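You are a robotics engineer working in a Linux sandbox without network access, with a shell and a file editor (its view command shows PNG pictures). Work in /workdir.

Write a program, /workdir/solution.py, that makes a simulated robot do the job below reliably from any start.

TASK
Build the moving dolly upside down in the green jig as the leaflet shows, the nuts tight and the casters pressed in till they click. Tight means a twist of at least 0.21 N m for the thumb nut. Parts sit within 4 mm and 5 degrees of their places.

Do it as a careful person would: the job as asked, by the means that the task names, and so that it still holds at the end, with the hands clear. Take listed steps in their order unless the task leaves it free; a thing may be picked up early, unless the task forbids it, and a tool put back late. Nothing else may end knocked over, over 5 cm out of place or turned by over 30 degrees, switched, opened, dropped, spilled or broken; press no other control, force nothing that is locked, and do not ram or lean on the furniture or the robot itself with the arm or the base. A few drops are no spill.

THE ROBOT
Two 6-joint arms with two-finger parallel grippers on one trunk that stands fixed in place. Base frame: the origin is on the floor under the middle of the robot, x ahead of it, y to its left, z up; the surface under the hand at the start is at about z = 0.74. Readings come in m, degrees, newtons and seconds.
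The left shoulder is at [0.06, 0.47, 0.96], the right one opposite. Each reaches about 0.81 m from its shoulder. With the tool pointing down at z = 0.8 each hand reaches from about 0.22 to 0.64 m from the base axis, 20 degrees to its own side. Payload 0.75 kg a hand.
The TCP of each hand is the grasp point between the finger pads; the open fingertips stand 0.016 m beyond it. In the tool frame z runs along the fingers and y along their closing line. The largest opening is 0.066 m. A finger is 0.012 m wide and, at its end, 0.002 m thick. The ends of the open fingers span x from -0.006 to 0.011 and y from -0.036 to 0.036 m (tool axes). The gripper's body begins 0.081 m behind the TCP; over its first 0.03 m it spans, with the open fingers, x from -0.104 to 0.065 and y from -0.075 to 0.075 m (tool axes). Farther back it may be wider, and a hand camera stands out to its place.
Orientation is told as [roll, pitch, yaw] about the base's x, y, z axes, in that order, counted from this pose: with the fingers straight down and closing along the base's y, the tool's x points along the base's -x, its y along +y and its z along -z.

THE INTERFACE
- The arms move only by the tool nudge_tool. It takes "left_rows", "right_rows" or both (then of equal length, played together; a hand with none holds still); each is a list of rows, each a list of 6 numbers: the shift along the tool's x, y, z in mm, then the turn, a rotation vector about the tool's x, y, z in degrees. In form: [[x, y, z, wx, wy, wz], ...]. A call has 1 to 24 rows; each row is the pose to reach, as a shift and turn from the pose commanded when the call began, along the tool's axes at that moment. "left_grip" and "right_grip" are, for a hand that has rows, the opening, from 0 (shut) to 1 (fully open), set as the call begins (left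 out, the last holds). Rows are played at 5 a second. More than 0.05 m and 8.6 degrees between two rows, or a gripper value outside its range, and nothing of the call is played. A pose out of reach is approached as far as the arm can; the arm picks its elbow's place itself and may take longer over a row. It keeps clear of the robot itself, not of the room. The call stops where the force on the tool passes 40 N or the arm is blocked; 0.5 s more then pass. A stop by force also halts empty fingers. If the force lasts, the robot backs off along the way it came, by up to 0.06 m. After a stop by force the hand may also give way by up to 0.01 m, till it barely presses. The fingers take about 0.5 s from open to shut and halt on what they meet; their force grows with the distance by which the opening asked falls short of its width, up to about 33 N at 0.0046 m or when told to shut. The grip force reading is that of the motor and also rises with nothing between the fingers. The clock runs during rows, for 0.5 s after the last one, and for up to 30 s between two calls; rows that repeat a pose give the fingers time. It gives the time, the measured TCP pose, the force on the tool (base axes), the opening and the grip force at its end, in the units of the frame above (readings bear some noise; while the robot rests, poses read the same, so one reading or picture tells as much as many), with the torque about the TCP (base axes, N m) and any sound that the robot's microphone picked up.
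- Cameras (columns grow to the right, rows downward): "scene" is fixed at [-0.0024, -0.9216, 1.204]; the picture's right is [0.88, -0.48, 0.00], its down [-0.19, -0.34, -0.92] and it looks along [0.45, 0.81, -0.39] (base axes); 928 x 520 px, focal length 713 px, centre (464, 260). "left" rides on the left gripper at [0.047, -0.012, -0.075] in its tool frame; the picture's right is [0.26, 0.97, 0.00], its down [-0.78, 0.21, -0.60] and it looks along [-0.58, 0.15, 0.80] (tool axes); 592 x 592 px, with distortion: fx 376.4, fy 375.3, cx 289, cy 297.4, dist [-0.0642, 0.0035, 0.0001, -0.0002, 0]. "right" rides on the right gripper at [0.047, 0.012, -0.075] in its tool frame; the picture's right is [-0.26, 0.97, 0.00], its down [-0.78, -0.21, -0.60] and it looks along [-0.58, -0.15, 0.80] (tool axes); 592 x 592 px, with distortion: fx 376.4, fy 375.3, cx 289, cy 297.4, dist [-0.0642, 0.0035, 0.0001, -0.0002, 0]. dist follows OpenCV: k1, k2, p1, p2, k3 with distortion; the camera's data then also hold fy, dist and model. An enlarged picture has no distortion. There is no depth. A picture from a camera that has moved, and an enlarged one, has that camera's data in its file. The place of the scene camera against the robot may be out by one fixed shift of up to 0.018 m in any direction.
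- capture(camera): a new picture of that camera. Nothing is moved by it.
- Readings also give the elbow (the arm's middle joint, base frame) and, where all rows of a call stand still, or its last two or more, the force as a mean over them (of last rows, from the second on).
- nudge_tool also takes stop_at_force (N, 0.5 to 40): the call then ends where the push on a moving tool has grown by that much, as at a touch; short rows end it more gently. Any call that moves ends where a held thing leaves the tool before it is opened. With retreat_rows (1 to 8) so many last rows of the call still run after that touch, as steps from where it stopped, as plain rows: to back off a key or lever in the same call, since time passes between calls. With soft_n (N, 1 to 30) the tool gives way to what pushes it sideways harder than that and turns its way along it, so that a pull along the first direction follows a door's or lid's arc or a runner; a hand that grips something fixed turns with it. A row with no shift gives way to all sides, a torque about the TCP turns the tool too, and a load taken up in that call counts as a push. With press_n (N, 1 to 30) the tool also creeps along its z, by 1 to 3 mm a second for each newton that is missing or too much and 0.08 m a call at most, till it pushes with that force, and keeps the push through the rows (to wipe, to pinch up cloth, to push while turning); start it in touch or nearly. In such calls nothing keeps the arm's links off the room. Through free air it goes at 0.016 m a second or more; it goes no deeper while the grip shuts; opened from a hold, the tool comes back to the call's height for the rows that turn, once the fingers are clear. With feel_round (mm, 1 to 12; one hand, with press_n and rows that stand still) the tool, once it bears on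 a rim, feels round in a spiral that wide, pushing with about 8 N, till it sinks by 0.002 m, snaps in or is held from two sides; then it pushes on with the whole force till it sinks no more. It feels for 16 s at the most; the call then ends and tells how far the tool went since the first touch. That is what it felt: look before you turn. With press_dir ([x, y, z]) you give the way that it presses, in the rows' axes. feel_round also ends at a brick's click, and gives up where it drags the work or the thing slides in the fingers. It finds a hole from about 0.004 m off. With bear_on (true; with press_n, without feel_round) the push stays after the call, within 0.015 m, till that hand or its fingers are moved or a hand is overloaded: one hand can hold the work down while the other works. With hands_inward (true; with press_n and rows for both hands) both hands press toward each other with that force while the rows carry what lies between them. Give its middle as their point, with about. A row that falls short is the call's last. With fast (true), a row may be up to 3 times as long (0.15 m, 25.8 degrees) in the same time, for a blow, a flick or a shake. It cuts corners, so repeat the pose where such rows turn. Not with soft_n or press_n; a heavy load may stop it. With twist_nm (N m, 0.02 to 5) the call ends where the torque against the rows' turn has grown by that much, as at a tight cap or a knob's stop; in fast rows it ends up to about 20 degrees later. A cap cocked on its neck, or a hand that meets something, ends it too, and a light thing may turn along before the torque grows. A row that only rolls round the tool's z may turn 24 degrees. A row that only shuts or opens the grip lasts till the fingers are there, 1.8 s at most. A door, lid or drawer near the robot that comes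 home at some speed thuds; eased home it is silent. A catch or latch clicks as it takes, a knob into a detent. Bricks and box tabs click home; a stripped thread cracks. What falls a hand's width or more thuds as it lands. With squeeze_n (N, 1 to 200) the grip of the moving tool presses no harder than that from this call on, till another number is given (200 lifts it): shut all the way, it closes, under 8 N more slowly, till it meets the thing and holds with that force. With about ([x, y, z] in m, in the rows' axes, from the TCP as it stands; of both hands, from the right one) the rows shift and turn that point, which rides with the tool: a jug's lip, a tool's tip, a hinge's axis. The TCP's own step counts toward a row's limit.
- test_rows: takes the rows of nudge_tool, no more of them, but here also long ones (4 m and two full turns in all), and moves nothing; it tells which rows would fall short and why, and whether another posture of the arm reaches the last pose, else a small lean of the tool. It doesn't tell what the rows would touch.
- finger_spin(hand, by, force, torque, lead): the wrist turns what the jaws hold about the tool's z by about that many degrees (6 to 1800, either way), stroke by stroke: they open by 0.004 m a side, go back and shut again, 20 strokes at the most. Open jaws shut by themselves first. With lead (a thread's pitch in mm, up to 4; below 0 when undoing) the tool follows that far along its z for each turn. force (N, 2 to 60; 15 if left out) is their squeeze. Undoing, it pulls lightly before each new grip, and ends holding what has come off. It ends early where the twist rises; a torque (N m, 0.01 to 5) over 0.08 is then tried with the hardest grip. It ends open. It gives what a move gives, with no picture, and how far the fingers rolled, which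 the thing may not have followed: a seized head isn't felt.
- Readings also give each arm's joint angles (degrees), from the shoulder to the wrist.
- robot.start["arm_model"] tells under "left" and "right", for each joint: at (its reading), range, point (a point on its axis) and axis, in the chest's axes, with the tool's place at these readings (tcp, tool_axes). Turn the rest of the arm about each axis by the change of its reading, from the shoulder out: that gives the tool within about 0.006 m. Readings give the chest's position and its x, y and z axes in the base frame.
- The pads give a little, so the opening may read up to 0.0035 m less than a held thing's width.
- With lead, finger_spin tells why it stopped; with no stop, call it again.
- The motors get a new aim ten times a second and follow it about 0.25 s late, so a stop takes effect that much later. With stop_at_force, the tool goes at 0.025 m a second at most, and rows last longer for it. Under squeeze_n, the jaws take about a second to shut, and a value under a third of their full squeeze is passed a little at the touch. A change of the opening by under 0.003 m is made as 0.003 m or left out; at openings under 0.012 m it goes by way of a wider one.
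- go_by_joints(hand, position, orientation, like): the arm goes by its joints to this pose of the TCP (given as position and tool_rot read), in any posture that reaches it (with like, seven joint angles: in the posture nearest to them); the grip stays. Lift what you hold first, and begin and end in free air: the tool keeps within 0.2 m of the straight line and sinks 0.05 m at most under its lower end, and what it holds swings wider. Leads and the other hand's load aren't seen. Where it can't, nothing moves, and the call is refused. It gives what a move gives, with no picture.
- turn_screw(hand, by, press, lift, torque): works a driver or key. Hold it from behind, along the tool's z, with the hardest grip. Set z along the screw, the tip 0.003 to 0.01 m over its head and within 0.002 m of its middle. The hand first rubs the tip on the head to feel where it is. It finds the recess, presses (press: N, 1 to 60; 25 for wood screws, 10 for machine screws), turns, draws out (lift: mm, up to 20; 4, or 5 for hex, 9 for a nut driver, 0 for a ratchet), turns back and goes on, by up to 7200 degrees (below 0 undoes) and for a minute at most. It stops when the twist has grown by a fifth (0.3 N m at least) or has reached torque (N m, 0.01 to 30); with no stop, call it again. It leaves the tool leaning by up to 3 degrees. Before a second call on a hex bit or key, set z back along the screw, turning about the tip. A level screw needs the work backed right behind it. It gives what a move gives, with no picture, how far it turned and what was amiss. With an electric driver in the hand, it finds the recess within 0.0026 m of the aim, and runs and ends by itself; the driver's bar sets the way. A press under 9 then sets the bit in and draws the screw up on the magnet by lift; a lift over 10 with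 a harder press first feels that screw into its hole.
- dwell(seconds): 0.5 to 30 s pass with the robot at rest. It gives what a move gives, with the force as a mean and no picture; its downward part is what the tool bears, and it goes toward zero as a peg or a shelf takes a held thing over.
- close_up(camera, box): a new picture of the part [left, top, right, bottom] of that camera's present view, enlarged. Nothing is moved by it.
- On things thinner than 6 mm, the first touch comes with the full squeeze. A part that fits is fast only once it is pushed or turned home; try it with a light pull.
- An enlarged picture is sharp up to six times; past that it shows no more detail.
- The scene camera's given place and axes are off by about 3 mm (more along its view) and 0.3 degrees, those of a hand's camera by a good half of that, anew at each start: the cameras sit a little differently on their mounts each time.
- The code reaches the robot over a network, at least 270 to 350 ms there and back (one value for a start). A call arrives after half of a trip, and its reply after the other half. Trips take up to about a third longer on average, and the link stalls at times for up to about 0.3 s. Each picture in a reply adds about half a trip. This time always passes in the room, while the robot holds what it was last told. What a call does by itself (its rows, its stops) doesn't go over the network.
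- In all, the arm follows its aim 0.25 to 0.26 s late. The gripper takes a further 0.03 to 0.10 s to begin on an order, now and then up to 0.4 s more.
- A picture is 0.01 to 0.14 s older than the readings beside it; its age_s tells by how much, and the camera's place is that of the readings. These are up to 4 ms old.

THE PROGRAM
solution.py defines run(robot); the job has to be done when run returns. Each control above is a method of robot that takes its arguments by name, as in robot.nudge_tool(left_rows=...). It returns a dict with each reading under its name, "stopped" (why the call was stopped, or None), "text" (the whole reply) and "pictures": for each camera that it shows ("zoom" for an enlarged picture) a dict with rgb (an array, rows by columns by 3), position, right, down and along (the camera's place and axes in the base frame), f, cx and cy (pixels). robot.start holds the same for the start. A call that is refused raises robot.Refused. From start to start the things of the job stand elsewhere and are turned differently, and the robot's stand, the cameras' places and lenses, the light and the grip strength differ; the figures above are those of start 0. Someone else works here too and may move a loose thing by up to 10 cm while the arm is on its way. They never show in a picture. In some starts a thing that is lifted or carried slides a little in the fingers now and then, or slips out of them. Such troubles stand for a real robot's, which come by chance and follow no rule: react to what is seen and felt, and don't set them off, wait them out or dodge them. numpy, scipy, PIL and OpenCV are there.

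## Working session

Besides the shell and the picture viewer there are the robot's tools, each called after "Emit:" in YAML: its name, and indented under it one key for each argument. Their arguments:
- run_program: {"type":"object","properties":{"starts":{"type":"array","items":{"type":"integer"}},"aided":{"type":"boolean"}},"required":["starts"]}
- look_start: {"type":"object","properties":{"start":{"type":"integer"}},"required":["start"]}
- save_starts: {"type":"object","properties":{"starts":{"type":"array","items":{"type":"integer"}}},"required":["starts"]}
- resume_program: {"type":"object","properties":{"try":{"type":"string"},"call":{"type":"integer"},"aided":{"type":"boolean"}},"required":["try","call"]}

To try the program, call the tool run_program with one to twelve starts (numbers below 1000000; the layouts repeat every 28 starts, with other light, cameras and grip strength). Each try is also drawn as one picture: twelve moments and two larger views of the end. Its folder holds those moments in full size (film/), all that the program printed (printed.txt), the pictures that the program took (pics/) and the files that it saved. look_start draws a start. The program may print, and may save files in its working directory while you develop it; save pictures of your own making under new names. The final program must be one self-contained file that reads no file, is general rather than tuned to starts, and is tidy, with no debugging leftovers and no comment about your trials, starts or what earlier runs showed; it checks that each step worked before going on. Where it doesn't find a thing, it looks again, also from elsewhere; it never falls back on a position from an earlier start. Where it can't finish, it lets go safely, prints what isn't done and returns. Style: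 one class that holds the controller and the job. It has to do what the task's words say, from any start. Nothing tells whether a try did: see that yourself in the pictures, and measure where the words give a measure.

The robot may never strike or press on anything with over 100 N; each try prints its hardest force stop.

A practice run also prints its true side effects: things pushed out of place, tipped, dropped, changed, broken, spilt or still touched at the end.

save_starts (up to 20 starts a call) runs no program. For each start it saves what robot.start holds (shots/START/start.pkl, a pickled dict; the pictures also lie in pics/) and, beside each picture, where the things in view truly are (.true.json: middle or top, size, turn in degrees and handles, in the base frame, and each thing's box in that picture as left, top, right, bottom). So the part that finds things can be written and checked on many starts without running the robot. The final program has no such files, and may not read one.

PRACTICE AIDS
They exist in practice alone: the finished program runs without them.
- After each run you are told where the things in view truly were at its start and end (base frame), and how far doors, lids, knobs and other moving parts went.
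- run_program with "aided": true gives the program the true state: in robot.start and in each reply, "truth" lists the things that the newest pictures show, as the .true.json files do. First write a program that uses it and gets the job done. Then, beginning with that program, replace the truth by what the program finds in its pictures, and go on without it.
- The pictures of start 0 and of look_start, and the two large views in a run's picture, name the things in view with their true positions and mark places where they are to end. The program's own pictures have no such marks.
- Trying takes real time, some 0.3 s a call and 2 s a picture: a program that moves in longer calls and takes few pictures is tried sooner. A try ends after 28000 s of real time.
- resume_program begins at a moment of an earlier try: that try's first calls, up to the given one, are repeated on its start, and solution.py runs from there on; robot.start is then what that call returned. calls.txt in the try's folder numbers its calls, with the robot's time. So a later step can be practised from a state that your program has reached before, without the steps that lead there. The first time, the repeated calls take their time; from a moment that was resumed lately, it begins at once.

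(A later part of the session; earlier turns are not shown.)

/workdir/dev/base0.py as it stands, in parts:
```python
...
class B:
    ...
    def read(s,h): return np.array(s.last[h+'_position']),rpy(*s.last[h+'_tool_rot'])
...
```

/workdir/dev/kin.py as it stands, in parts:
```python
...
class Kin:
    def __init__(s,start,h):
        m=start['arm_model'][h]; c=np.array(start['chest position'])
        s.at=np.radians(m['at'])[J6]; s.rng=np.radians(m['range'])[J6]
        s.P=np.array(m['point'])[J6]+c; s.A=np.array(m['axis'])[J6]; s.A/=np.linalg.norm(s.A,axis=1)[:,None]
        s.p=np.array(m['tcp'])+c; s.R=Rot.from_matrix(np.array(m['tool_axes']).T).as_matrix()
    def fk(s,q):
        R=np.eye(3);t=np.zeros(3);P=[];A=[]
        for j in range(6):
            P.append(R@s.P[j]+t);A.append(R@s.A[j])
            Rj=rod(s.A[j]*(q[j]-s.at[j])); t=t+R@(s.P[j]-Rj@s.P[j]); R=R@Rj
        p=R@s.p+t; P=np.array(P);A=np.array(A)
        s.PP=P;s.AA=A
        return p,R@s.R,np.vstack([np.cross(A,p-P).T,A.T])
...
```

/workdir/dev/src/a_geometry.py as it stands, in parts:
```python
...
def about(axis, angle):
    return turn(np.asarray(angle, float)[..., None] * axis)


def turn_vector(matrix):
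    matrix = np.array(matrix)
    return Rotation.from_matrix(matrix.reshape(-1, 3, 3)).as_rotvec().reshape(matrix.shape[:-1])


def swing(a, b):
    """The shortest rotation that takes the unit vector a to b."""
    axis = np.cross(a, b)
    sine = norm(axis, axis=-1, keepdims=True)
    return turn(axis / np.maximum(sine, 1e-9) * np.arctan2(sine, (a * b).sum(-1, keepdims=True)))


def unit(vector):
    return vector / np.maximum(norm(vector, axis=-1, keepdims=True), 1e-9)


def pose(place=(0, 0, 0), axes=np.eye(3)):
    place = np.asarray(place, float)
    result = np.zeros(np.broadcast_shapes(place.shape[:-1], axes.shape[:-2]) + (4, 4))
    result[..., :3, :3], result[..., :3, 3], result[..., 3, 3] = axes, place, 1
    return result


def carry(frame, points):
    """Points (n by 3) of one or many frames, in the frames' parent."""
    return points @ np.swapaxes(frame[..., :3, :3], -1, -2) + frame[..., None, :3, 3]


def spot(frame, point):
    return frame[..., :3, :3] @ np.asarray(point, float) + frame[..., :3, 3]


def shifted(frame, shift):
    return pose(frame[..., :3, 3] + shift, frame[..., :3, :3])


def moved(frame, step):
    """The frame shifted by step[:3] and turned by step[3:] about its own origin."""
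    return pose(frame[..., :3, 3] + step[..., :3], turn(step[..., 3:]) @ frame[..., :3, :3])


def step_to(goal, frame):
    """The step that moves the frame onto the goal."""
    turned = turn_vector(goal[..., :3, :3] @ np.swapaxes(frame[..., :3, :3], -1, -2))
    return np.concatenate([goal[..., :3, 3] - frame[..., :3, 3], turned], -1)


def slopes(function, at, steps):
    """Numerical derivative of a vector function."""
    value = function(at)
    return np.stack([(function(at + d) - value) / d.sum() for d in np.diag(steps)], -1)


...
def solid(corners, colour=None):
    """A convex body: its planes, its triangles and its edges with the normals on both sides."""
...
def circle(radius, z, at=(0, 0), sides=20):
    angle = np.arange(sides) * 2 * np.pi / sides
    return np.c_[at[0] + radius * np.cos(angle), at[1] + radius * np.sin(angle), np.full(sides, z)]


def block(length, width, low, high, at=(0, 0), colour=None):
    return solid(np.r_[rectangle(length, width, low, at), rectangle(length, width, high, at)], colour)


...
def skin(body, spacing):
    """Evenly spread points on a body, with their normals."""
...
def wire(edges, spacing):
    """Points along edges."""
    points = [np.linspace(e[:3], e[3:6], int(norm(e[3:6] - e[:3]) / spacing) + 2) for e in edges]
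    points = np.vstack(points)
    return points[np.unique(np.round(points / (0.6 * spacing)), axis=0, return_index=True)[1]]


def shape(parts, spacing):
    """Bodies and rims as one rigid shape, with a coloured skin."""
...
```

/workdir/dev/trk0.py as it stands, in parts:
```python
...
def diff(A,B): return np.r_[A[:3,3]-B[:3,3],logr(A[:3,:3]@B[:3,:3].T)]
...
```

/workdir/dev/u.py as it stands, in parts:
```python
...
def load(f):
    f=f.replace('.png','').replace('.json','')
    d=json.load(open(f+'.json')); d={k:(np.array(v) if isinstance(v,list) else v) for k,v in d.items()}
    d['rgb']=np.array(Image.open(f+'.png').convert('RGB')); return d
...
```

View /workdir/m.png

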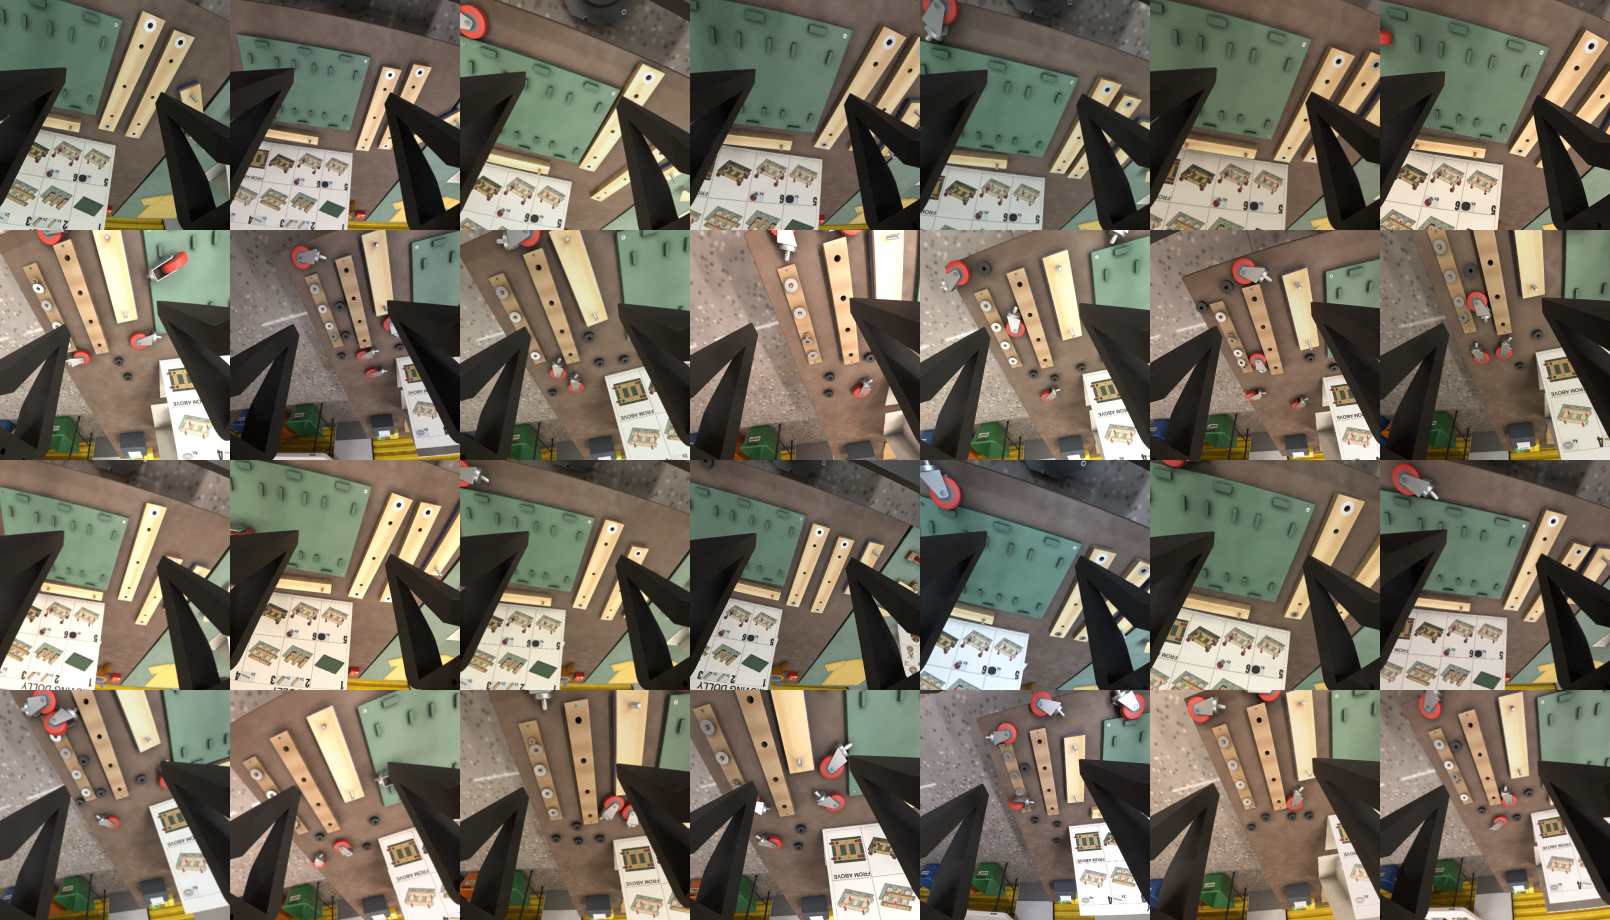

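```bash
cd /workdir/dev/src && cat > b_parts.py <<'E'
def jig_shape():
    parts = [block(249, 319, 0, JIG_TOP, colour="green")]
    for end in (-1, 1):
        for y in (-133, -67, -25, 25, 67, 133):
            parts.append(block(23.3, 7, JIG_TOP, JIG_TOP + 7.3, (end * 72.5, y)))
        for y in (-100, 0, 100):
            parts.append(block(11, 29, JIG_TOP, JIG_TOP + 7.3, (end * 112, y)))
        parts += [rim(3.5, JIG_TOP, (end * 113, y)) for y in (-149.6, 149.6)]
    return shape(parts, 14)


def finger_blade(side, opening):
    """The wedge of one finger in the tool frame."""
    corners = [[x, side * (opening / 2 + y), z]
               for xs, ys, z in (((-2.5, 7.5), (0, 2), 16), ((-16.5, 23), (5.5, 24), -45))
               for x in xs for y in ys]
    return solid(corners)


def finger_root(side, opening):
    return block(56, 28, -85, -45, (6, side * (opening / 2 + 19)))


JIG_TOP = 12.0
JIG = jig_shape()

E
cat > c_vision.py <<'E'
# ---------------------------------------------------------------- pictures

SIDE = 640


def develop(picture):
    """A hand camera's picture without its distortion."""
    focal = picture["f"]
    lens = np.array([[focal, 0, picture["cx"]], [0, picture["fy"], picture["cy"]], [0, 0, 1]])
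    ideal = np.array([[focal, 0, SIDE / 2], [0, focal, SIDE / 2], [0, 0, 1]])
    columns, rows = cv2.initUndistortRectifyMap(lens, np.array(picture["dist"], float), None, ideal,
                                                (SIDE, SIDE), cv2.CV_32FC1)
    rgb = np.ascontiguousarray(picture["rgb"])
    outside = (np.minimum(columns, rows) < 3) | (columns > rgb.shape[1] - 4) | (rows > rgb.shape[0] - 4)
    rgb = cv2.remap(rgb, columns, rows, cv2.INTER_CUBIC, borderMode=cv2.BORDER_REPLICATE)
    tone = cv2.GaussianBlur(16 * np.sqrt(rgb.astype(np.float32) + 8), (0, 0), 0.6)
    return SimpleNamespace(rgb=rgb, tone=tone, focal=focal, lens=ideal, outside=outside, blind=outside,
                           odds={}, frame=np.eye(4))


def camera_reading(picture):
    axes = np.array([picture["right"], picture["down"], picture["along"]]).T
    return pose(1000 * np.array(picture["position"]), Rotation.from_matrix(axes).as_matrix())


def seen_from(view, frame):
    """The same picture with its camera somewhere else."""
    return SimpleNamespace(**{**vars(view), "frame": frame})


def project(view, points):
    local = (points - view.frame[:3, 3]) @ view.frame[:3, :3]
    return local[..., :2] / np.maximum(local[..., 2:], 4) * view.focal + SIDE / 2


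def lookup(image, pixels):
    index = np.clip(np.rint(pixels), 0, SIDE - 1).astype(int)
    return image[index[..., 1], index[..., 0]]


def silhouette(view, corner_sets, margin):
    """The pixels covered by convex bodies."""
    mask = np.zeros((SIDE, SIDE), np.uint8)
    for corners in corner_sets:
        depth = (corners - view.frame[:3, 3]) @ view.frame[:3, 2] - 5
        near, far = depth < 0, depth >= 0
        share = depth[far][:, None] / (depth[far][:, None] - depth[near])
        cuts = corners[far][:, None] + share[..., None] * (corners[near] - corners[far][:, None])
        if far.any():
            pixels = project(view, np.r_[corners[far], cuts.reshape(-1, 3)])
            cv2.fillConvexPoly(mask, cv2.convexHull(np.rint(pixels).astype(np.int32)), 1)
    return cv2.dilate(mask, np.ones((2 * margin + 1,) * 2, np.uint8)) > 0


def hidden(bodies, points, eye):
    """Which points the bodies hide from the eye."""
    hit = np.zeros(len(points), bool)
    for body in bodies:
        height = points @ body.planes[:, :3].T + body.planes[:, 3] + 0.2
        rate = (eye - points) @ body.planes[:, :3].T
        share = -height / np.where(np.abs(rate) < 1e-9, 1e-9, rate)
        hit |= np.where(rate < 0, share, 0).max(1) < np.where(rate >= 0, share, 1).min(1)
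    return hit


def outline(view, form, frame, others=(), step=5):
    """Points along the edges of a shape that the view should show."""
    eye, edges = spot(inverse(frame), view.frame[:3, 3]), form.edges
    first, second = (((eye - edges[:, :3]) * edges[:, k:k + 3]).sum(1) > 0 for k in (6, 9))
    edges = edges[(first != second) | (first & (edges[:, 12] > 0))]
    run = edges[:, 3:6] - edges[:, :3]
    nearest = np.clip(((eye - edges[:, :3]) * run).sum(1) / (run * run).sum(1), 0, 1)[:, None]
    sight = edges[:, :3] + (nearest + 0.5) / 2 * run - eye
    length = norm(np.cross(run, unit(sight)), axis=1) * view.focal / norm(sight, axis=1) + 1e-6
    marks = np.arange(step / 2, length.sum(), step)
    index = np.searchsorted(np.cumsum(length), marks)
    share = ((np.cumsum(length)[index] - marks) / length[index])[:, None]
    points = edges[index, :3] + share * run[index]
    world = carry(frame, points)
    pixels = project(view, world)
    along = unit(project(view, carry(frame, points + 0.1 * unit(run[index]))) - pixels)
    keep = ((world - view.frame[:3, 3]) @ view.frame[:3, 2] > 15) & ~lookup(view.blind, pixels)
    keep &= (np.abs(pixels - SIDE / 2) < SIDE / 2 - 2).all(1)
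    keep[keep] = ~hidden(form.bodies, points[keep], eye)
    for other in others:
        back = inverse(other.frame)
        keep[keep] = ~hidden(other.form.bodies, carry(back, world[keep]), spot(back, view.frame[:3, 3]))
    return SimpleNamespace(points=points[keep], pixels=pixels[keep], across=along[keep][:, ::-1] * [1, -1])


def nearby_edges(view, line, reach):
    """For each outline point, offsets and weights of the three strongest edges across it."""
    if not len(line.points):
        return np.zeros((0, 3)), np.zeros((0, 3))
    track = line.pixels[:, None] + line.across[:, None] * np.arange(-reach - 1, reach + 2)[:, None]
    along = (line.across[:, ::-1] * [1, -1])[:, None]
    tones = sum(cv2.remap(view.tone, (track + side * along).astype(np.float32), None, cv2.INTER_LINEAR,
                          borderMode=cv2.BORDER_REPLICATE) for side in (-1.2, 0, 1.2)) / 3
    slope = norm(tones[:, 2:] - tones[:, :-2], axis=2) / 2
    before, middle, after = slope[:, :-2], slope[:, 1:-1], slope[:, 2:]
    peak = (middle >= before) & (middle > after) & (middle > 2.5) & ~lookup(view.blind, track[:, 2:-2])
    offset = np.arange(1 - reach, reach) + (before - after) / 2 / np.minimum(before - 2 * middle + after, -1e-3)
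    weight = np.where(peak, middle / (middle + 10), 0)
    best = np.argsort(-weight, 1)[:, :3]
    return np.take_along_axis(offset * peak, best, 1), np.take_along_axis(weight, best, 1)


def fit(form, frame, views, spread, others=(), prior=None, reaches=(9, 5, 3), slack=0.7):
    """Moves a shape until its edges lie on those of the pictures.

    spread is the covariance of its pose about the prior; slack is how far, in mm, each camera
    may be off. Returns the pose, the share of edges that agree, their number and the information.
    """
    prior = frame if prior is None else prior
    count = len(views)
    stiffness = np.zeros((6 + 2 * count,) * 2)
    stiffness[:6, :6] = 4 * inverse(spread)
    focus = [view.focal / norm(view.frame[:3, 3] - frame[:3, 3]) for view in views]
    stiffness[6:, 6:] = np.diag(4 / (slack * np.repeat(focus, 2) + 1e-3) ** 2)
    drift = np.zeros((count, 2))
    for reach in reaches:
        lines = [outline(view, form, frame, others, max(2.0, min(5.0, form.size * scale / 25)))
                 for view, scale in zip(views, focus)]
        for line, shift in zip(lines, drift):
            line.pixels = line.pixels + shift
        found = [nearby_edges(view, line, reach) for view, line in zip(views, lines)]
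        for blur in np.geomspace(reach / 2, max(reach / 5, 0.6), 5):
            matrix = stiffness.copy()
            pull = stiffness @ np.r_[step_to(prior, frame), -drift.ravel()]
            agree = []
            for k, (view, line, (offset, weight)) in enumerate(zip(views, lines, found)):
                world = carry(frame, line.points)
                pixels = project(view, world)
                miss = offset - ((pixels + drift[k] - line.pixels) * line.across).sum(1)[:, None]
                weight = weight * np.exp(-0.5 * (miss / blur) ** 2)
                total = weight.sum(1)
                miss, total = (weight * miss).sum(1) / (total + 1e-9), total / (total + 0.15)
                rate = ((project(view, world + 0.01 * np.eye(3)[:, None]) - pixels) * line.across).sum(2).T * 100
                rows = np.zeros((len(world), len(pull)))
                rows[:, :6] = np.c_[rate, np.cross(world - frame[:3, 3], rate)]
                rows[:, 6 + 2 * k:8 + 2 * k] = line.across
                matrix += rows.T @ (rows * total[:, None])
                pull += rows.T @ (total * miss)
                agree.append(total)
            step = np.linalg.solve(matrix, pull)
            frame, drift = moved(frame, step[:6]), drift + step[6:].reshape(-1, 2)
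    agree = np.concatenate(agree)
    return SimpleNamespace(frame=frame, quality=agree.sum() / (len(agree) + 5), count=len(agree),
                           information=(matrix - stiffness)[:6, :6])


def odds(view, colour):
    """For each pixel, from -1 to 1, whether it has this colour."""
    if colour not in view.odds:
        smooth = cv2.GaussianBlur(view.rgb.astype(np.float32), (0, 0), 1.0)
        red, green, blue = np.log(smooth + 6).transpose(2, 0, 1)
        if colour == "green":
            value = np.minimum(green - red - 0.08, green - blue + 0.1) / 0.06
        view.odds[colour] = np.clip(value, -1, 1).astype(np.float16)
    return np.where(view.blind, 0, view.odds[colour]).astype(np.float32)


def cover(form, frames, views, maps):
    """How much of each pose's skin falls on pixels of the right colour, as an area in mm^2."""
    total = np.zeros(len(frames))
    for colour, images in maps.items():
        mine = form.colours == colour
        points = carry(frames, form.points[mine])
        normals = form.normals[mine] @ np.swapaxes(frames[:, :3, :3], 1, 2)
        for view, image in zip(views, images):
            sight = view.frame[:3, 3] - points
            distance = norm(sight, axis=2)
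            facing = np.maximum((sight * normals).sum(2), 0) * distance.mean() ** 2 / distance ** 3
            total += (facing * lookup(image, project(view, points))).sum(1)
    return total * form.spacing ** 2 / len(views)


def colour_maps(form, views):
    return {colour: [cv2.GaussianBlur(odds(view, colour), (0, 0), 2) for view in views]
            for colour in set(form.colours) - {"None"}}


def search(form, frame, views, spread, maps, rounds=8, count=160):
    """Finds the pose near the given one whose skin best covers its colours in the pictures."""
    dice = np.random.default_rng(0)
    mean, cloud, stiffness = np.zeros(6), spread, inverse(spread)
    for _ in range(rounds):
        steps = mean + dice.standard_normal((count, 6)) @ np.linalg.cholesky(cloud).T
        steps[0] = mean
        score = cover(form, moved(frame, steps), views, maps)
        score -= 0.003 * abs(score.max()) * ((steps @ stiffness) * steps).sum(1)
        best = steps[np.argsort(-score)[:count // 8]]
        cloud = 0.7 * (best - mean).T @ (best - mean) / len(best) + 0.15 * cloud
        mean = best.mean(0)
    return moved(frame, mean)


def loose(shift, lift, tilt, yaw):
    """A pose covariance from its spreads in mm and degrees."""
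    return np.diag(np.r_[shift, shift, lift, rad([tilt, tilt, yaw])] ** 2)


E
cat > d_arm.py <<'E'
# ---------------------------------------------------------------- arms

UPPER_ARM, FOREARM, HAND = np.hypot(60, 300), 300.0, 199.7
CRANK = np.arctan2(60, 300)
TOOL_AXES = np.array([[0.0, 0, 1], [0, 1, 0], [-1, 0, 0]])
LOWEST = rad([-120, -80, 14, -130, 14, -166])
HIGHEST = rad([120, 67, 160, 130, 119, 166])
FRICTION = rad([0.27, 0.75, 0.48, 0.12, 0.1, 0.33])


def forward(joints, longer=(0, 0)):
    """The tool's pose from the shoulder."""
    q = np.moveaxis(joints, -1, 0)
    out = (UPPER_ARM + longer[0]) * np.sin(q[1] + CRANK) + (FOREARM + longer[1]) * np.sin(q[1] + q[2])
    up = (UPPER_ARM + longer[0]) * np.cos(q[1] + CRANK) + (FOREARM + longer[1]) * np.cos(q[1] + q[2])
    axes = about(Z, q[0]) @ about(Y, q[1] + q[2] - np.pi / 2) @ about(X, q[3]) @ about(Y, q[4])
    axes = axes @ about(X, q[5]) @ TOOL_AXES
    return pose(np.stack([out * np.cos(q[0]), out * np.sin(q[0]), up], -1) + HAND * axes[..., 2], axes)


def backward(frame, longer=(0, 0)):
    """The joints for a pose from the shoulder, with the elbow up and the wrist bent forward."""
    wrist = frame[..., :3, 3] - HAND * frame[..., :3, 2]
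    upper, fore = UPPER_ARM + longer[0], FOREARM + longer[1]
    span = np.clip(norm(wrist, axis=-1), 20, upper + fore - 0.01)
    bearing = np.arctan2(wrist[..., 1], wrist[..., 0])
    slant = np.arctan2(norm(wrist[..., :2], axis=-1), wrist[..., 2])
    shoulder = slant - np.arccos((upper ** 2 + span ** 2 - fore ** 2) / (2 * upper * span)) - CRANK
    forearm = slant + np.arccos((fore ** 2 + span ** 2 - upper ** 2) / (2 * fore * span))
    rest = about(Y, np.pi / 2 - forearm) @ about(Z, -bearing) @ frame[..., :3, :3] @ TOOL_AXES.T
    return np.stack([bearing, shoulder, forearm - shoulder, np.arctan2(rest[..., 1, 0], -rest[..., 2, 0]),
                     np.arccos(np.clip(rest[..., 0, 0], -1, 1)),
                     np.arctan2(rest[..., 0, 1], rest[..., 0, 2])], -1)


def levers(joints):
    """How strongly the arm's weight pulls on each joint, from -1 to 1."""
    q = np.moveaxis(joints, -1, 0)
    level, slope = np.sin(q[1] + q[2]), -np.cos(q[1] + q[2])
    roll = -level * np.sin(q[3]) * np.sin(q[4])
    pitch = level * np.cos(q[3]) * np.cos(q[4]) - slope * np.sin(q[4])
    return np.stack([0 * level, (np.sin(q[1] + CRANK) + level) / 2, level, roll, pitch, 0 * level], -1)


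def sag(joints):
    return levers(joints) * rad([0, 1.3, 0.6, 0.55, 0.45, 0])


def strain(joints):
    """A cost for postures near the ends of the arm's reach; infinite beyond them."""
    margin = np.minimum(joints - LOWEST, HIGHEST - joints)
    cost = (np.maximum(0, 1 - margin / rad([10, 5, 42, 30, 12, 15])) ** 2 * [1, 1, 12, 2, 2, 1]).sum(-1)
    return np.where((margin > 0).all(-1), cost, np.inf)


# An arm's errors: place and turn of its shoulder, joint offsets, bending under its own weight,
# link lengths, and place and turn of its camera.
ERROR_SPREAD = np.r_[200, 200, 40, rad([0.4, 0.4, 20]), rad([0.01, 1, 1, 3, 3, 3]),
                     rad([0.01, 0.5, 0.5, 0.3, 0.3, 0.01]), 2, 2, 2, 2, 2, rad([0.2, 0.2, 0.2])]


def shoulder_frame(arm, errors):
    return moved(pose(arm.shoulder), errors[:6])


def camera_frame(arm, joints, errors=None):
    errors = arm.errors if errors is None else errors
    true = joints + errors[6:12] + errors[12:18] * levers(joints)
    return shoulder_frame(arm, errors) @ forward(true, errors[18:20]) @ moved(arm.mount, errors[20:])


def tool_frame(arm, joints):
    """Where the fingers truly are when the joints read so."""
    return camera_frame(arm, joints) @ arm.fingers


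def joints_for(arm, frame):
    """What the joints read when the fingers truly are at this pose."""
    errors = arm.errors
    flange = inverse(shoulder_frame(arm, errors)) @ frame @ inverse(moved(arm.mount, errors[20:]) @ arm.fingers)
    joints = backward(flange, errors[18:20]) - errors[6:12]
    return joints - errors[12:18] * levers(joints)


def adjust(arm):
    """Fits the arm's errors to all its sightings of things whose place is known."""
    joints = np.array([s.joints for s in arm.sightings])
    relative = np.array([s.relative for s in arm.sightings])
    wanted = np.array([s.frame for s in arm.sightings])
    scales = np.array([s.scale for s in arm.sightings])

    def misses(errors):
        return (scales @ step_to(camera_frame(arm, joints, errors) @ relative, wanted)[..., None]).ravel()

    for _ in range(5):
        miss, rates = misses(arm.errors), slopes(misses, arm.errors, 1e-4 * ERROR_SPREAD)
        weight = np.repeat(1 / (1 + (miss.reshape(-1, 6) ** 2).sum(1) / 30), 6)
        weight = np.maximum(weight, 1.0 if _ < 2 else 0.0)
        matrix = rates.T @ (rates * weight[:, None]) + np.diag(ERROR_SPREAD ** -2)
        arm.errors = arm.errors - np.linalg.solve(matrix, rates.T @ (weight * miss) + arm.errors / ERROR_SPREAD ** 2)
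    arm.doubt = inverse(matrix)
    return np.sqrt((misses(arm.errors).reshape(-1, 6) ** 2).mean(1))


# ---------------------------------------------------------------- room

CORNER = np.array([-330.0, -620.0])
CELLS = (800, 1260)
GAPS = (0, 1, 2, 4, 6, 9, 14, 20)


def relief(things):
    """The height of the things over each square millimetre of the table, widened by each gap."""
    height = np.zeros(CELLS, np.float32)
    for thing in things:
        for body in thing.form.bodies:
            corners = carry(thing.frame, body.corners)[:, :2] - CORNER
            low = np.clip(np.floor(corners.min(0)), 0, CELLS).astype(int)
            high = np.clip(np.ceil(corners.max(0)) + 1, 0, CELLS).astype(int)
            x, y = np.arange(low[0], high[0])[:, None] + CORNER[0], np.arange(low[1], high[1]) + CORNER[1]
            top = np.full((len(x), len(y)), np.inf, np.float32)
            bottom = -top
            for a, b, c, d in body.planes @ inverse(thing.frame):
                level = -(a * x + b * y + d - 0.2) / (c if abs(c) > 1e-4 else 1e-4)
                top, bottom = (np.minimum(top, level), bottom) if c > -1e-4 else (top, np.maximum(bottom, level))
            patch = height[low[0]:high[0], low[1]:high[1]]
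            patch[:] = np.maximum(patch, np.where(top >= bottom, top, 0))
    layers = [height.astype(np.float16)]
    for widen in np.diff(GAPS):
        height = cv2.dilate(height, cv2.getStructuringElement(cv2.MORPH_ELLIPSE, (2 * widen + 1,) * 2))
        layers.append(height.astype(np.float16))
    return np.stack(layers, -1)


def clearance(room, points):
    """About how far each point is from the relief, up to the widest gap; below zero inside it."""
    cell = np.clip(np.rint(points[..., :2] - CORNER), 0, np.array(CELLS) - 1).astype(int)
    over = points[..., 2:].astype(np.float32) - room[cell[..., 0], cell[..., 1]]
    gaps = np.float32(np.r_[0, GAPS[:-1]])
    distance = np.minimum(np.hypot(gaps, np.maximum(over, 0)).min(-1), GAPS[-1])
    return np.where(over[..., 0] < 0, over[..., 0], distance)


def hand_points(opening):
    """Points on the gripper, and how much more room each needs than a fingertip."""
    groups = []
    for side in (-1, 1):
        blade = wire(finger_blade(side, opening).edges, 3.5)
        groups += [(blade[blade[:, 2] > -12], 0), (wire(finger_blade(side, opening).edges, 9), 0),
                   (wire(finger_root(side, opening).edges, 16), 2)]
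    groups = [(points, spare + np.clip(-points[:, 2] / 15, 0, 3)) for points, spare in groups]
    return np.vstack([p for p, _ in groups] + [PALM]), np.concatenate([s for _, s in groups] + [[7] * len(PALM)])


PALM = np.vstack([np.r_[wire(body.edges, 22), skin(body, 24)[0]] for body in (
    block(64, 152, -112, -81), block(26, 44, -96, -63, (58, 0)), block(84, 66, -165, -108, (-72, 0)),
    block(56, 56, -235, -112))])

E
cat > e_class.py <<'E'
class Trouble(Exception):
    """A step did not go as planned."""


class Builder:
    """Drives both arms and builds the dolly."""

    def __init__(self, robot):
        self.robot = robot
        self.reading = robot.start
        self.dice = np.random.default_rng(0)
        self.things = []
        self.arms = [self.new_arm("right", -1), self.new_arm("left", 1)]
        self.right, self.left = self.arms

    def note(self, *words):
        pass

    # ------------------------------------------------------------ readings and motion

    def new_arm(self, name, side):
        start = self.robot.start
        base = 1000 * (np.array(start["arm_model"][name]["point"][1]) + start["chest position"])
        arm = SimpleNamespace(name=name, side=side, base=base, shoulder=base - [450, 0, 740],
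                              errors=np.zeros(len(ERROR_SPREAD)), doubt=np.diag(ERROR_SPREAD ** 2),
                              sightings=[], sent=None, way=np.zeros(6), trim=np.zeros(6), held=None)
        arm.mount = inverse(pose(base) @ forward(self.joints(arm))) @ camera_reading(start["pictures"][name])
        arm.fingers = inverse(arm.mount)
        return arm

    def call(self, control, **arguments):
        reply = getattr(self.robot, control)(**arguments)
        if "left_position" in reply:
            self.reading = reply
        return reply

    def joints(self, arm):
        """The arm's joints, from their own readings and from the finer reading of the tool."""
        coarse = rad(self.reading[arm.name + "_joint angles"])[[0, 1, 3, 4, 5, 6]]
        coarse[[0, 3, 5]] *= -arm.side
        axes = Rotation.from_euler("xyz", self.reading[arm.name + "_tool_rot"], degrees=True).as_matrix()
        tool = pose(1000 * np.array(self.reading[arm.name + "_position"]) - arm.base, axes * [-1, 1, -1])
        return self.refine(coarse, tool)

    @staticmethod
    def refine(joints, tool):
        weight = 1 / np.r_[[0.12] * 3, rad([0.04] * 3)]

        def miss(q):
            return weight * step_to(forward(q), tool)

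        rates = slopes(miss, joints, [1e-5] * 6)
        return joints - np.linalg.solve(rates.T @ rates + np.eye(6) / rad(0.15) ** 2, rates.T @ miss(joints))

    def tool(self, arm):
        return tool_frame(arm, self.joints(arm))

    def opening(self, arm):
        return 1000 * self.reading[arm.name + "_width"]

    def anchor(self, arm):
        """Tells the arm outright to stay where it is, so that its command is known again."""
        joints = self.joints(arm)
        arm.sent = joints - sag(joints)
        frame, like = forward(arm.sent), np.degrees(arm.sent)
        like[[0, 3, 5]] *= -arm.side
        angles = Rotation.from_matrix(frame[:3, :3] * [-1, 1, -1]).as_euler("xyz", degrees=True)
        self.call("go_by_joints", hand=arm.name, position=((frame[:3, 3] + arm.base) / 1000).tolist(),
                  orientation=angles.tolist(), like=np.insert(like, 2, 0).tolist())

    def send(self, arm, commands, grip=None, **options):
        """Plays joint commands as rows. Returns the last reply."""
        if grip is not None:
            options[arm.name + "_grip"] = float(np.clip(grip / 66, 0, 1))
        rows = []
        for command in commands:
            last = rows[-1] if rows else arm.sent
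            step = step_to(forward(command), forward(last))
            parts = int(max(norm(step[:3]) / 46, norm(step[3:]) / rad(8))) + 1
            rows += list(np.linspace(last, command, parts + 1)[1:])
        for first in range(0, len(rows), 24):
            batch = np.array(rows[first:first + 24])
            relative = inverse(forward(arm.sent)) @ forward(batch)
            options[arm.name + "_rows"] = np.c_[relative[:, :3, 3], np.degrees(turn_vector(relative[:, :3, :3]))].tolist()
            reply = self.call("nudge_tool", **options)
            arm.sent = batch[-1]
            if reply["stopped"] or "out of reach" in reply["text"]:
                self.anchor(arm)
                raise Trouble(f"the {arm.name} arm was stopped: {reply['stopped'] or 'out of reach'}")
        return reply

    def play(self, arm, path, grip=None, rest=1):
        """Moves through postures, leading each joint by its sag and friction."""
        commands, extreme = [], self.joints(arm)
        for joints in path:
            change = joints - extreme
            onward = (change * arm.way > 0) | (np.abs(change) > rad(0.08))
            arm.way, extreme = np.where(onward, np.sign(change), arm.way), np.where(onward, joints, extreme)
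            commands.append(joints - sag(joints) + 0.85 * FRICTION * arm.way + arm.trim)
        commands = np.array(commands)
        commands[:, 2] = np.maximum(commands[:, 2], CRANK + rad(3))
        return self.send(arm, np.r_[commands, commands[[-1] * rest]], grip)

    def go(self, arm, goal, room=None, grip=None):
        """Moves to a posture by a way that clears the room."""
        start = self.joints(arm)
        count = int(np.abs(goal - start).max() / rad(3)) + 2
        line = tool_frame(arm, np.linspace(start, goal, count))
        points, spare = hand_points(66)
        best = None
        for floor, pull in ((0, 0), (90, 0), (130, 0), (130, 60), (180, 0), (180, 60), (230, 110)):
            inward = unit((arm.shoulder + arm.errors[:3] - line[:, :3, 3]) * [1, 1, 0])
            bulge = pull * np.sin(np.linspace(0, np.pi, count))[:, None] ** 0.5
            high = shifted(line, np.maximum(floor - line[:, 2, 3], 0)[:, None] * Z + bulge * inward)
            way = np.r_[[start], np.clip(joints_for(arm, high), LOWEST, HIGHEST), [goal]]
            way = self.paced(arm, way)
            gap = 20.0 if room is None else (clearance(room, carry(tool_frame(arm, way), points)) - spare / 2).min()
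            if best is None or gap > best[0] + 1:
                best = gap, way
            if gap > 12:
                break
        arm.trim = np.zeros(6)
        self.play(arm, best[1], grip)

    @staticmethod
    def paced(arm, way, stride=38.0):
        """Postures along a way, a row apart, starting and ending gently."""
        frames = tool_frame(arm, way)
        steps = step_to(frames[1:], frames[:-1])
        effort = np.maximum(norm(steps[:, :3], axis=1), 290 * norm(steps[:, 3:], axis=1))
        effort = np.maximum(effort, 200 * np.abs(np.diff(way, axis=0)).max(1)) + 1e-6
        done = np.r_[0, np.cumsum(effort)]
        speed = np.ones(int(done[-1] / stride) + 2)
        speed[[0, -1]] = 0.5
        marks = np.cumsum(speed) / speed.sum() * done[-1]
        return np.stack([np.interp(marks, done, column) for column in way.T], 1)

    # ------------------------------------------------------------ looking

    def look(self, arm):
        picture = self.call("capture", camera=arm.name)["pictures"][arm.name]
        view = develop(picture)
        flange = pose(-arm.base) @ camera_reading(picture) @ inverse(arm.mount)
        view.joints, view.opening, view.arm = self.refine(self.joints(arm), flange), self.opening(arm), arm.name
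        self.mount_view(arm, view)
        return view

    @staticmethod
    def mount_view(arm, view):
        """Gives a view its place and masks the fingers."""
        bodies = [part(side, view.opening) for part in (finger_blade, finger_root) for side in (-1, 1)]
        margin = 3 if arm.sightings else 14
        view.blind = view.outside | silhouette(seen_from(view, inverse(arm.fingers)), [b.corners for b in bodies], margin)
        view.frame = camera_frame(arm, view.joints)

    def vantage(self, arm, target, distance, along=-Z, room=None, roll=None):
        """A posture from which the camera shows the target clear of the fingers."""
        count = 1500
        sight = unit(unit(np.asarray(along, float)) + 0.35 * self.dice.standard_normal((count, 3)) * self.dice.random((count, 1)))
        ray = unit(np.array([0, -0.3, 1]))
        axes = about(sight, self.dice.uniform(-np.pi, np.pi, count)) @ swing(ray, sight)
        frames = pose(target - distance * sight, axes) @ arm.fingers
        joints = joints_for(arm, frames)
        cost = strain(joints) + 12 * (1 - sight @ unit(np.asarray(along, float)))
        cost += 0.3 * np.abs(joints - self.joints(arm)).max(1)
        if roll is not None:
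            cost += 2 * (joints[:, 5] - roll) ** 2
        best = np.argsort(cost)[:60]
        points, spare = hand_points(66)
        placed = carry(frames[best], points)
        if room is None:
            cost[best] += np.where((placed[..., 0].max(1) > 215) | (placed[..., 2].min(1) < 90), 1e3, 0)
        else:
            cost[best] += 2 * np.maximum(12 - (clearance(room, placed) - spare / 2).min(1), 0)
        return joints[best[np.argmin(cost[best])]]

    def park(self, arm):
        self.go(arm, rad([10 * arm.side, -35, 125, 0, 85, 0]))

    def sight_jig(self, arm, view):
        """Finds the jig in a view and corrects the arm's errors by it. Returns whether it did."""
        def apparent(errors):
            return step_to(view.frame @ inverse(camera_frame(arm, view.joints, errors)), np.eye(4))

        rates = slopes(apparent, arm.errors, 1e-4 * ERROR_SPREAD)
        spread = rates @ arm.doubt @ rates.T + loose(1.5, 1.5, 0.2, 0.2)
        frame = np.eye(4)
        if np.trace(spread[:3, :3]) > 30:
            frame = search(JIG, frame, [view], spread, colour_maps(JIG, [view]), rounds=14, count=240)
        found = fit(JIG, frame, [view], spread, prior=np.eye(4), reaches=(14, 9, 5, 3), slack=0)
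        self.note("jig", found.quality, found.count, step_to(frame, np.eye(4)), step_to(found.frame, np.eye(4)))
        if found.quality < 0.45 or found.count < 150:
            return False
        noise = inverse(found.information / 3 + 1e-3 * inverse(spread)) + loose(0.3, 0.3, 0.05, 0.05)
        arm.sightings.append(SimpleNamespace(joints=view.joints, relative=inverse(view.frame) @ found.frame,
                                             frame=np.eye(4), scale=np.linalg.cholesky(inverse(noise)).T))
        self.note("adjust", adjust(arm))
        return True

    def calibrate(self, arm):
        for x, y, distance, lean, roll in ((0, -40, 400, (0.3, 0), 0), (0, 0, 330, (0.1, 0.3), 50), (0, 40, 260, (0.5, 0.3), -60),
                                           (-30, 80, 230, (0.3, -0.3), -130), (0, 0, 300, (0, 0), 140), (40, 60, 200, (0.1, 0.5), 90),
                                           (-40, 60, 190, (0.7, 0.7), 0), (0, -60, 260, (-0.2, 0.6), -100)):
            target = [x, y * arm.side, 0] if arm.sightings else [0, 20 * arm.side, 0]
            along = [lean[0], -arm.side * lean[1], -1]
            self.go(arm, self.vantage(arm, np.array(target), distance, along, roll=rad(roll) * arm.side))
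            self.sight_jig(arm, self.look(arm))

E
cat > /workdir/dev/mk.py <<'E'
import glob
open('/workdir/dev/job.py','w').write(''.join(open(f).read() for f in sorted(glob.glob('/workdir/dev/src/[a-z]_*.py'))))
E
cd /workdir && python3 dev/mk.py && python3 - <<'E'
import sys,pickle,time; sys.path.insert(0,'/workdir/dev')
t=time.time()
from job import *
print(time.time()-t)
np.set_printoptions(precision=2,suppress=True,linewidth=170)
b=Builder(SimpleNamespace(start=pickle.load(open('shots/3/start.pkl','rb'))))
for a in b.arms:
    q=b.joints(a); print(np.degrees(q),b.reading[a.name+'_joint angles'],forward(q)[:3,3]+a.base,b.reading[a.name+'_position'],np.degrees(backward(forward(q))-q),a.mount[:3,3])
    a.errors=ERROR_SPREAD*np.random.randn(len(ERROR_SPREAD))*.5; print(np.degrees(joints_for(a,tool_frame(a,q))-q))
    print(np.degrees(sag(q+[0,0,0,.4,-.5,0])))
from kin import *
K=Kin(b.reading,'right'); q=b.joints(b.right)+[0,0,0,.4,-.5,0]; p,R,J=K.fk(q); print(p*1000-b.right.base-forward(q)[:3,3],-J[2])
print(len(hand_points(30)[0]),len(JIG.points))
t=time.time(); r=relief([SimpleNamespace(form=JIG,frame=np.eye(4))]); print(time.time()-t,r.nbytes/1e6,r[330,620],clearance(r,np.array([[0,0,15.],[130,0,5],[0,0,3]])))
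E
```

```text
0.9161489009857178
[  0.28  -9.86 115.74  -0.    75.12  -0.12] [0.3, -9.8, 0.0, 115.7, 0.0, 75.1, -0.1] [ 352.81 -468.59  984.1 ] [0.3528, -0.4686, 0.9841] [ 0.  0.  0. -0.  0.  0.] [ 46.96  11.31 -75.59]
[ 0. -0.  0.  0. -0.  0.]
[ 0.    0.64  0.58 -0.15  0.19  0.  ]
[-58.58  50.15  31.64  -0.04  99.66 -58.18] [58.6, 50.2, 0.0, 31.6, 0.0, 99.6, 58.2] [352.11  -8.52 949.4 ] [0.3521, -0.0085, 0.9494] [ 0. -0.  0.  0. -0.  0.] [ 47.67 -13.4  -76.14]
[ 0. -0.  0.  0. -0.  0.]
[ 0.    1.21  0.59 -0.2   0.19  0.  ]
[-0.37  0.02 -0.06] [-0.    0.39  0.38 -0.05  0.08  0.  ]
565 916
0.13593363761901855 16.128 [12.2 12.2 12.2 12.2 12.2 12.2 12.2 12.2] [ 2.8  4.  -9.2]
```

```bash
cd /workdir && cat > dev/harness.py <<'E'
import os
os.environ.setdefault('OPENBLAS_NUM_THREADS','1')
import sys,pickle,time,traceback
import job
from job import *
np.set_printoptions(precision=2,suppress=True,linewidth=200)
def fmt(w):
    if isinstance(w,(float,np.floating)): return '%.2f'%w
    if isinstance(w,np.ndarray):
        if w.shape==(4,4): return '<%.1f %.1f %.1f | %.1f %.1f %.1f>'%(*w[:3,3],*Rotation.from_matrix(w[:3,:3]).as_euler('xyz',degrees=True))
        if w.shape==(6,): return '[%.1f %.1f %.1f | %.2f %.2f %.2f]'%(*w[:3],*np.degrees(w[3:]))
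    return str(w)
class Dev(Builder):
    def __init__(s,robot):
        s.f=open('log.txt','w',buffering=1); s.n=0; s.t0=time.process_time(); s.calls=[]
        super().__init__(robot)
    def note(s,*w): print('%4d %6.1f c%.0f'%(s.n,s.reading['t'],time.process_time()-s.t0),*[fmt(x) for x in w],file=s.f)
    def call(s,control,**k):
        r=super().call(control,**k); s.n+=1
        s.calls.append((s.n,control,k,{a:b for a,b in r.items() if a!='pictures'}))
        return r
    def look(s,arm):
        v=super().look(arm); v.n=s.n
        pickle.dump(dict(jpg=cv2.imencode('.png',v.rgb)[1],joints=v.joints,opening=v.opening,arm=v.arm,frame=v.frame,focal=v.focal,fingers=arm.fingers),open('v%04d.pkl'%s.n,'wb'))
        return v
    def dump(s):
        pickle.dump(s.calls,open('calls.pkl','wb')); pickle.dump(s.arms,open('arms.pkl','wb'))
def load_view(f,arm=None):
    d=pickle.load(open(f,'rb')); rgb=cv2.imdecode(d['jpg'],1)
    if not hasattr(load_view,'out'):
        load_view.out=develop(pickle.load(open('/workdir/shots/0/start.pkl','rb'))['pictures']['right']).outside
    v=SimpleNamespace(rgb=rgb,tone=cv2.GaussianBlur(16*np.sqrt(rgb.astype(np.float32)+8),(0,0),0.6),focal=d['focal'],lens=np.array([[d['focal'],0,320],[0,d['focal'],320],[0,0,1]]),outside=load_view.out,odds={},frame=d['frame'],joints=d['joints'],opening=d['opening'],arm=d['arm'],n=int(f[-8:-4]))
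    a=arm or SimpleNamespace(fingers=d['fingers'])
    bodies=[part(side,v.opening) for part in (finger_blade,finger_root) for side in (-1,1)]
    v.blind=v.outside|silhouette(seen_from(v,inverse(a.fingers)),[b.corners for b in bodies],4)
    if arm: v.frame=camera_frame(arm,v.joints)
    return v
def overlay(v,items,scale=1,crop=None,blind=True):
    im=v.rgb.copy()
    if blind: im[v.blind]=im[v.blind]//2+np.uint8([0,0,60])
    x0=y0=0
    if crop is not None:
        x0,y0,w=[int(c) for c in crop]; im=cv2.warpAffine(im,np.float32([[1,0,-x0],[0,1,-y0]]),(w,w))
    im=cv2.resize(im,None,fx=scale,fy=scale,interpolation=cv2.INTER_CUBIC if scale>=1 else cv2.INTER_AREA)
    for k,(form,frame) in enumerate(items):
        for p in outline(v,form,frame,step=max(1.5,4/scale)).pixels:
            cv2.circle(im,tuple(int(x) for x in((p-[x0,y0]+.5)*scale-.5)*16),10,(255,0,255) if k%2==0 else (0,255,255),-1,cv2.LINE_AA,4)
    if hasattr(v,'n'): cv2.putText(im,str(v.n),(3,14),0,.45,(255,255,0))
    return im
def sheet(ims,cols,out='/workdir/m.png'):
    h=max(i.shape[0] for i in ims); w=max(i.shape[1] for i in ims); S=np.zeros((h*((len(ims)+cols-1)//cols),w*min(cols,len(ims)),3),np.uint8)
    for k,i in enumerate(ims): S[k//cols*h:k//cols*h+i.shape[0],k%cols*w:k%cols*w+i.shape[1]]=i if i.ndim==3 else i[...,None]
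    cv2.imwrite(out,S[...,::-1])
E
cat > solution.py <<'E'
import sys; sys.path.insert(0,'/workdir/dev')
from harness import *
def run(robot):
    b=Dev(robot)
    try:
        for a in b.arms: b.anchor(a)
        b.park(b.left)
        b.calibrate(b.right)
        room=relief([SimpleNamespace(form=shape([block(200,430,0,270,(322,38)),block(700,1100,0,60)],100),frame=np.eye(4))])
        for x,y in [(150,0),(-100,-150),(-110,-340),(50,-380),(220,-380),(220,-230),(60,-230)]:
            b.go(b.right,b.vantage(b.right,np.array([x,y,0.]),320,room=room),room); b.look(b.right)
        for x,y,al in [(-120,-330,(0,0.3,-1)),(-60,-410,(.4,0.3,-1)),(60,-410,(-.3,-.4,-1)),(160,-350,(.5,0,-1)),(-40,-230,(.6,-.3,-1)),(170,0,(.6,.3,-1))]:
            b.go(b.right,b.vantage(b.right,np.array([x,y,10.]),190,al,room=room),room); b.look(b.right)
        b.park(b.right)
        L=b.left
        L.errors[:6]=step_to(shoulder_frame(b.right,b.right.errors)@pose(L.base-b.right.base),pose(L.shoulder))
        L.doubt[:6,:6]=loose(20,15,.5,2)
        b.calibrate(L)
        for x,y in [(-90,250),(110,250),(110,430),(-90,430)]:
            b.go(L,b.vantage(L,np.array([x,y,0.]),340,room=room),room); b.look(L)
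        for x,y,al in [(-80,250,(.5,-.3,-1)),(120,250,(.5,-.5,-1)),(30,420,(.6,.2,-1))]:
            b.go(L,b.vantage(L,np.array([x,y,10.]),200,al,room=room),room); b.look(L)
        b.park(L)
    finally: b.dump()
E
python3 - <<'E'
import sys,pickle,time,os; sys.path.insert(0,'/workdir/dev'); os.chdir('/tmp')
from harness import *
b=Dev(SimpleNamespace(start=pickle.load(open('/workdir/shots/3/start.pkl','rb'))))
for arm in b.arms:
  for x, y, distance, lean, roll in ((0, -40, 400, (0.3, 0), 0), (0, 0, 330, (0.1, 0.3), 50), (0, 40, 260, (0.5, 0.3), -60),
                                           (-30, 80, 230, (0.3, -0.3), -130), (0, 0, 300, (0, 0), 140), (40, 60, 200, (0.1, 0.5), 90),
                                           (-40, 60, 190, (0.7, 0.7), 0), (0, -60, 260, (-0.2, 0.6), -100)):
    t=time.time(); q=b.vantage(arm,np.array([x,y*arm.side,0]),distance,[lean[0], -arm.side * lean[1], -1],roll=rad(roll)*arm.side); print(np.degrees(q),strain(q),tool_frame(arm,q)[:3,3],time.time()-t)
  print(tool_frame(arm,rad([10 * arm.side, -35, 125, 0, 85, 0])))
E
```

```text
[50.47 28.74 55.25  6.46 88.61  5.94] 0.0037942065687585156 [-75.81 -54.04 288.8 ] 0.014253854751586914
[ 52.56  32.85  59.46  -7.86  82.05 -47.51] 0.0 [-44.74 -63.57 230.46] 0.018390893936157227
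[ 43.54  16.89 108.69  31.07  25.68  53.43] 0.001436912315843354 [-64.26 -98.82 150.09] 0.018622398376464844
[ 55.26  29.63  84.26 -11.17  53.99 127.56] 0.0 [-69.14 -62.19 137.18] 0.01838827133178711
[  56.01   37.91   56.31  -15.53   70.87 -137.57] 0.0 [-22.31 -15.12 211.62] 0.017979860305786133
[ 43.99  35.81  80.33  -5.74  46.52 -83.47] 0.0 [ 18.17 -96.08 106.04] 0.008575201034545898
[ 49.1   24.52 106.13   3.91  26.53  -3.46] 0.0 [-77.49 -99.98  88.71] 0.008578062057495117
[32.98 41.67 74.95 57.13 52.24 96.45] 0.0 [ 27.18 -41.17 138.35] 0.008503437042236328
[[  -0.98    0.17    0.09 -198.47]
 [   0.17    0.98   -0.02 -503.77]
 [  -0.09    0.     -1.    301.22]
 [   0.      0.      0.      1.  ]]
[-51.18  26.78  59.03  -7.49  84.78 -19.08] 0.0 [-83.91  48.25 287.43] 0.01344156265258789
[-50.65  35.16  55.16   5.39  84.78  49.44] 0.0048176756869080465 [-33.92  65.11 230.97] 0.014066934585571289
[-45.13  17.49 106.68 -22.8   27.56 -57.18] 0.0 [-66.7   94.46 149.71] 0.014824867248535156
[ -54.54   31.08   81.36    9.22   57.08 -124.45] 0.0 [-66.03  61.47 137.1 ] 0.016475677490234375
[-58.25  38.44  56.19  19.    71.39 134.44] 0.0 [-31.53   7.89 209.98] 0.014954566955566406
[-44.23  35.87  80.38   6.38  45.81  86.88] 0.0 [ 19.04  94.   106.08] 0.015871286392211914
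[-57.62  25.8  105.79  32.01  30.06  -0.08] 0.0 [-87.18  91.38  86.65] 0.014856576919555664
[ -34.95   38.79   78.61  -55.05   47.26 -102.75] 0.0 [ 18.77  37.67 141.2 ] 0.015655040740966797
[[  -0.98   -0.17    0.09 -198.47]
 [  -0.17    0.98    0.02  503.77]
 [  -0.09   -0.     -1.    301.22]
 [   0.      0.      0.      1.  ]]
```

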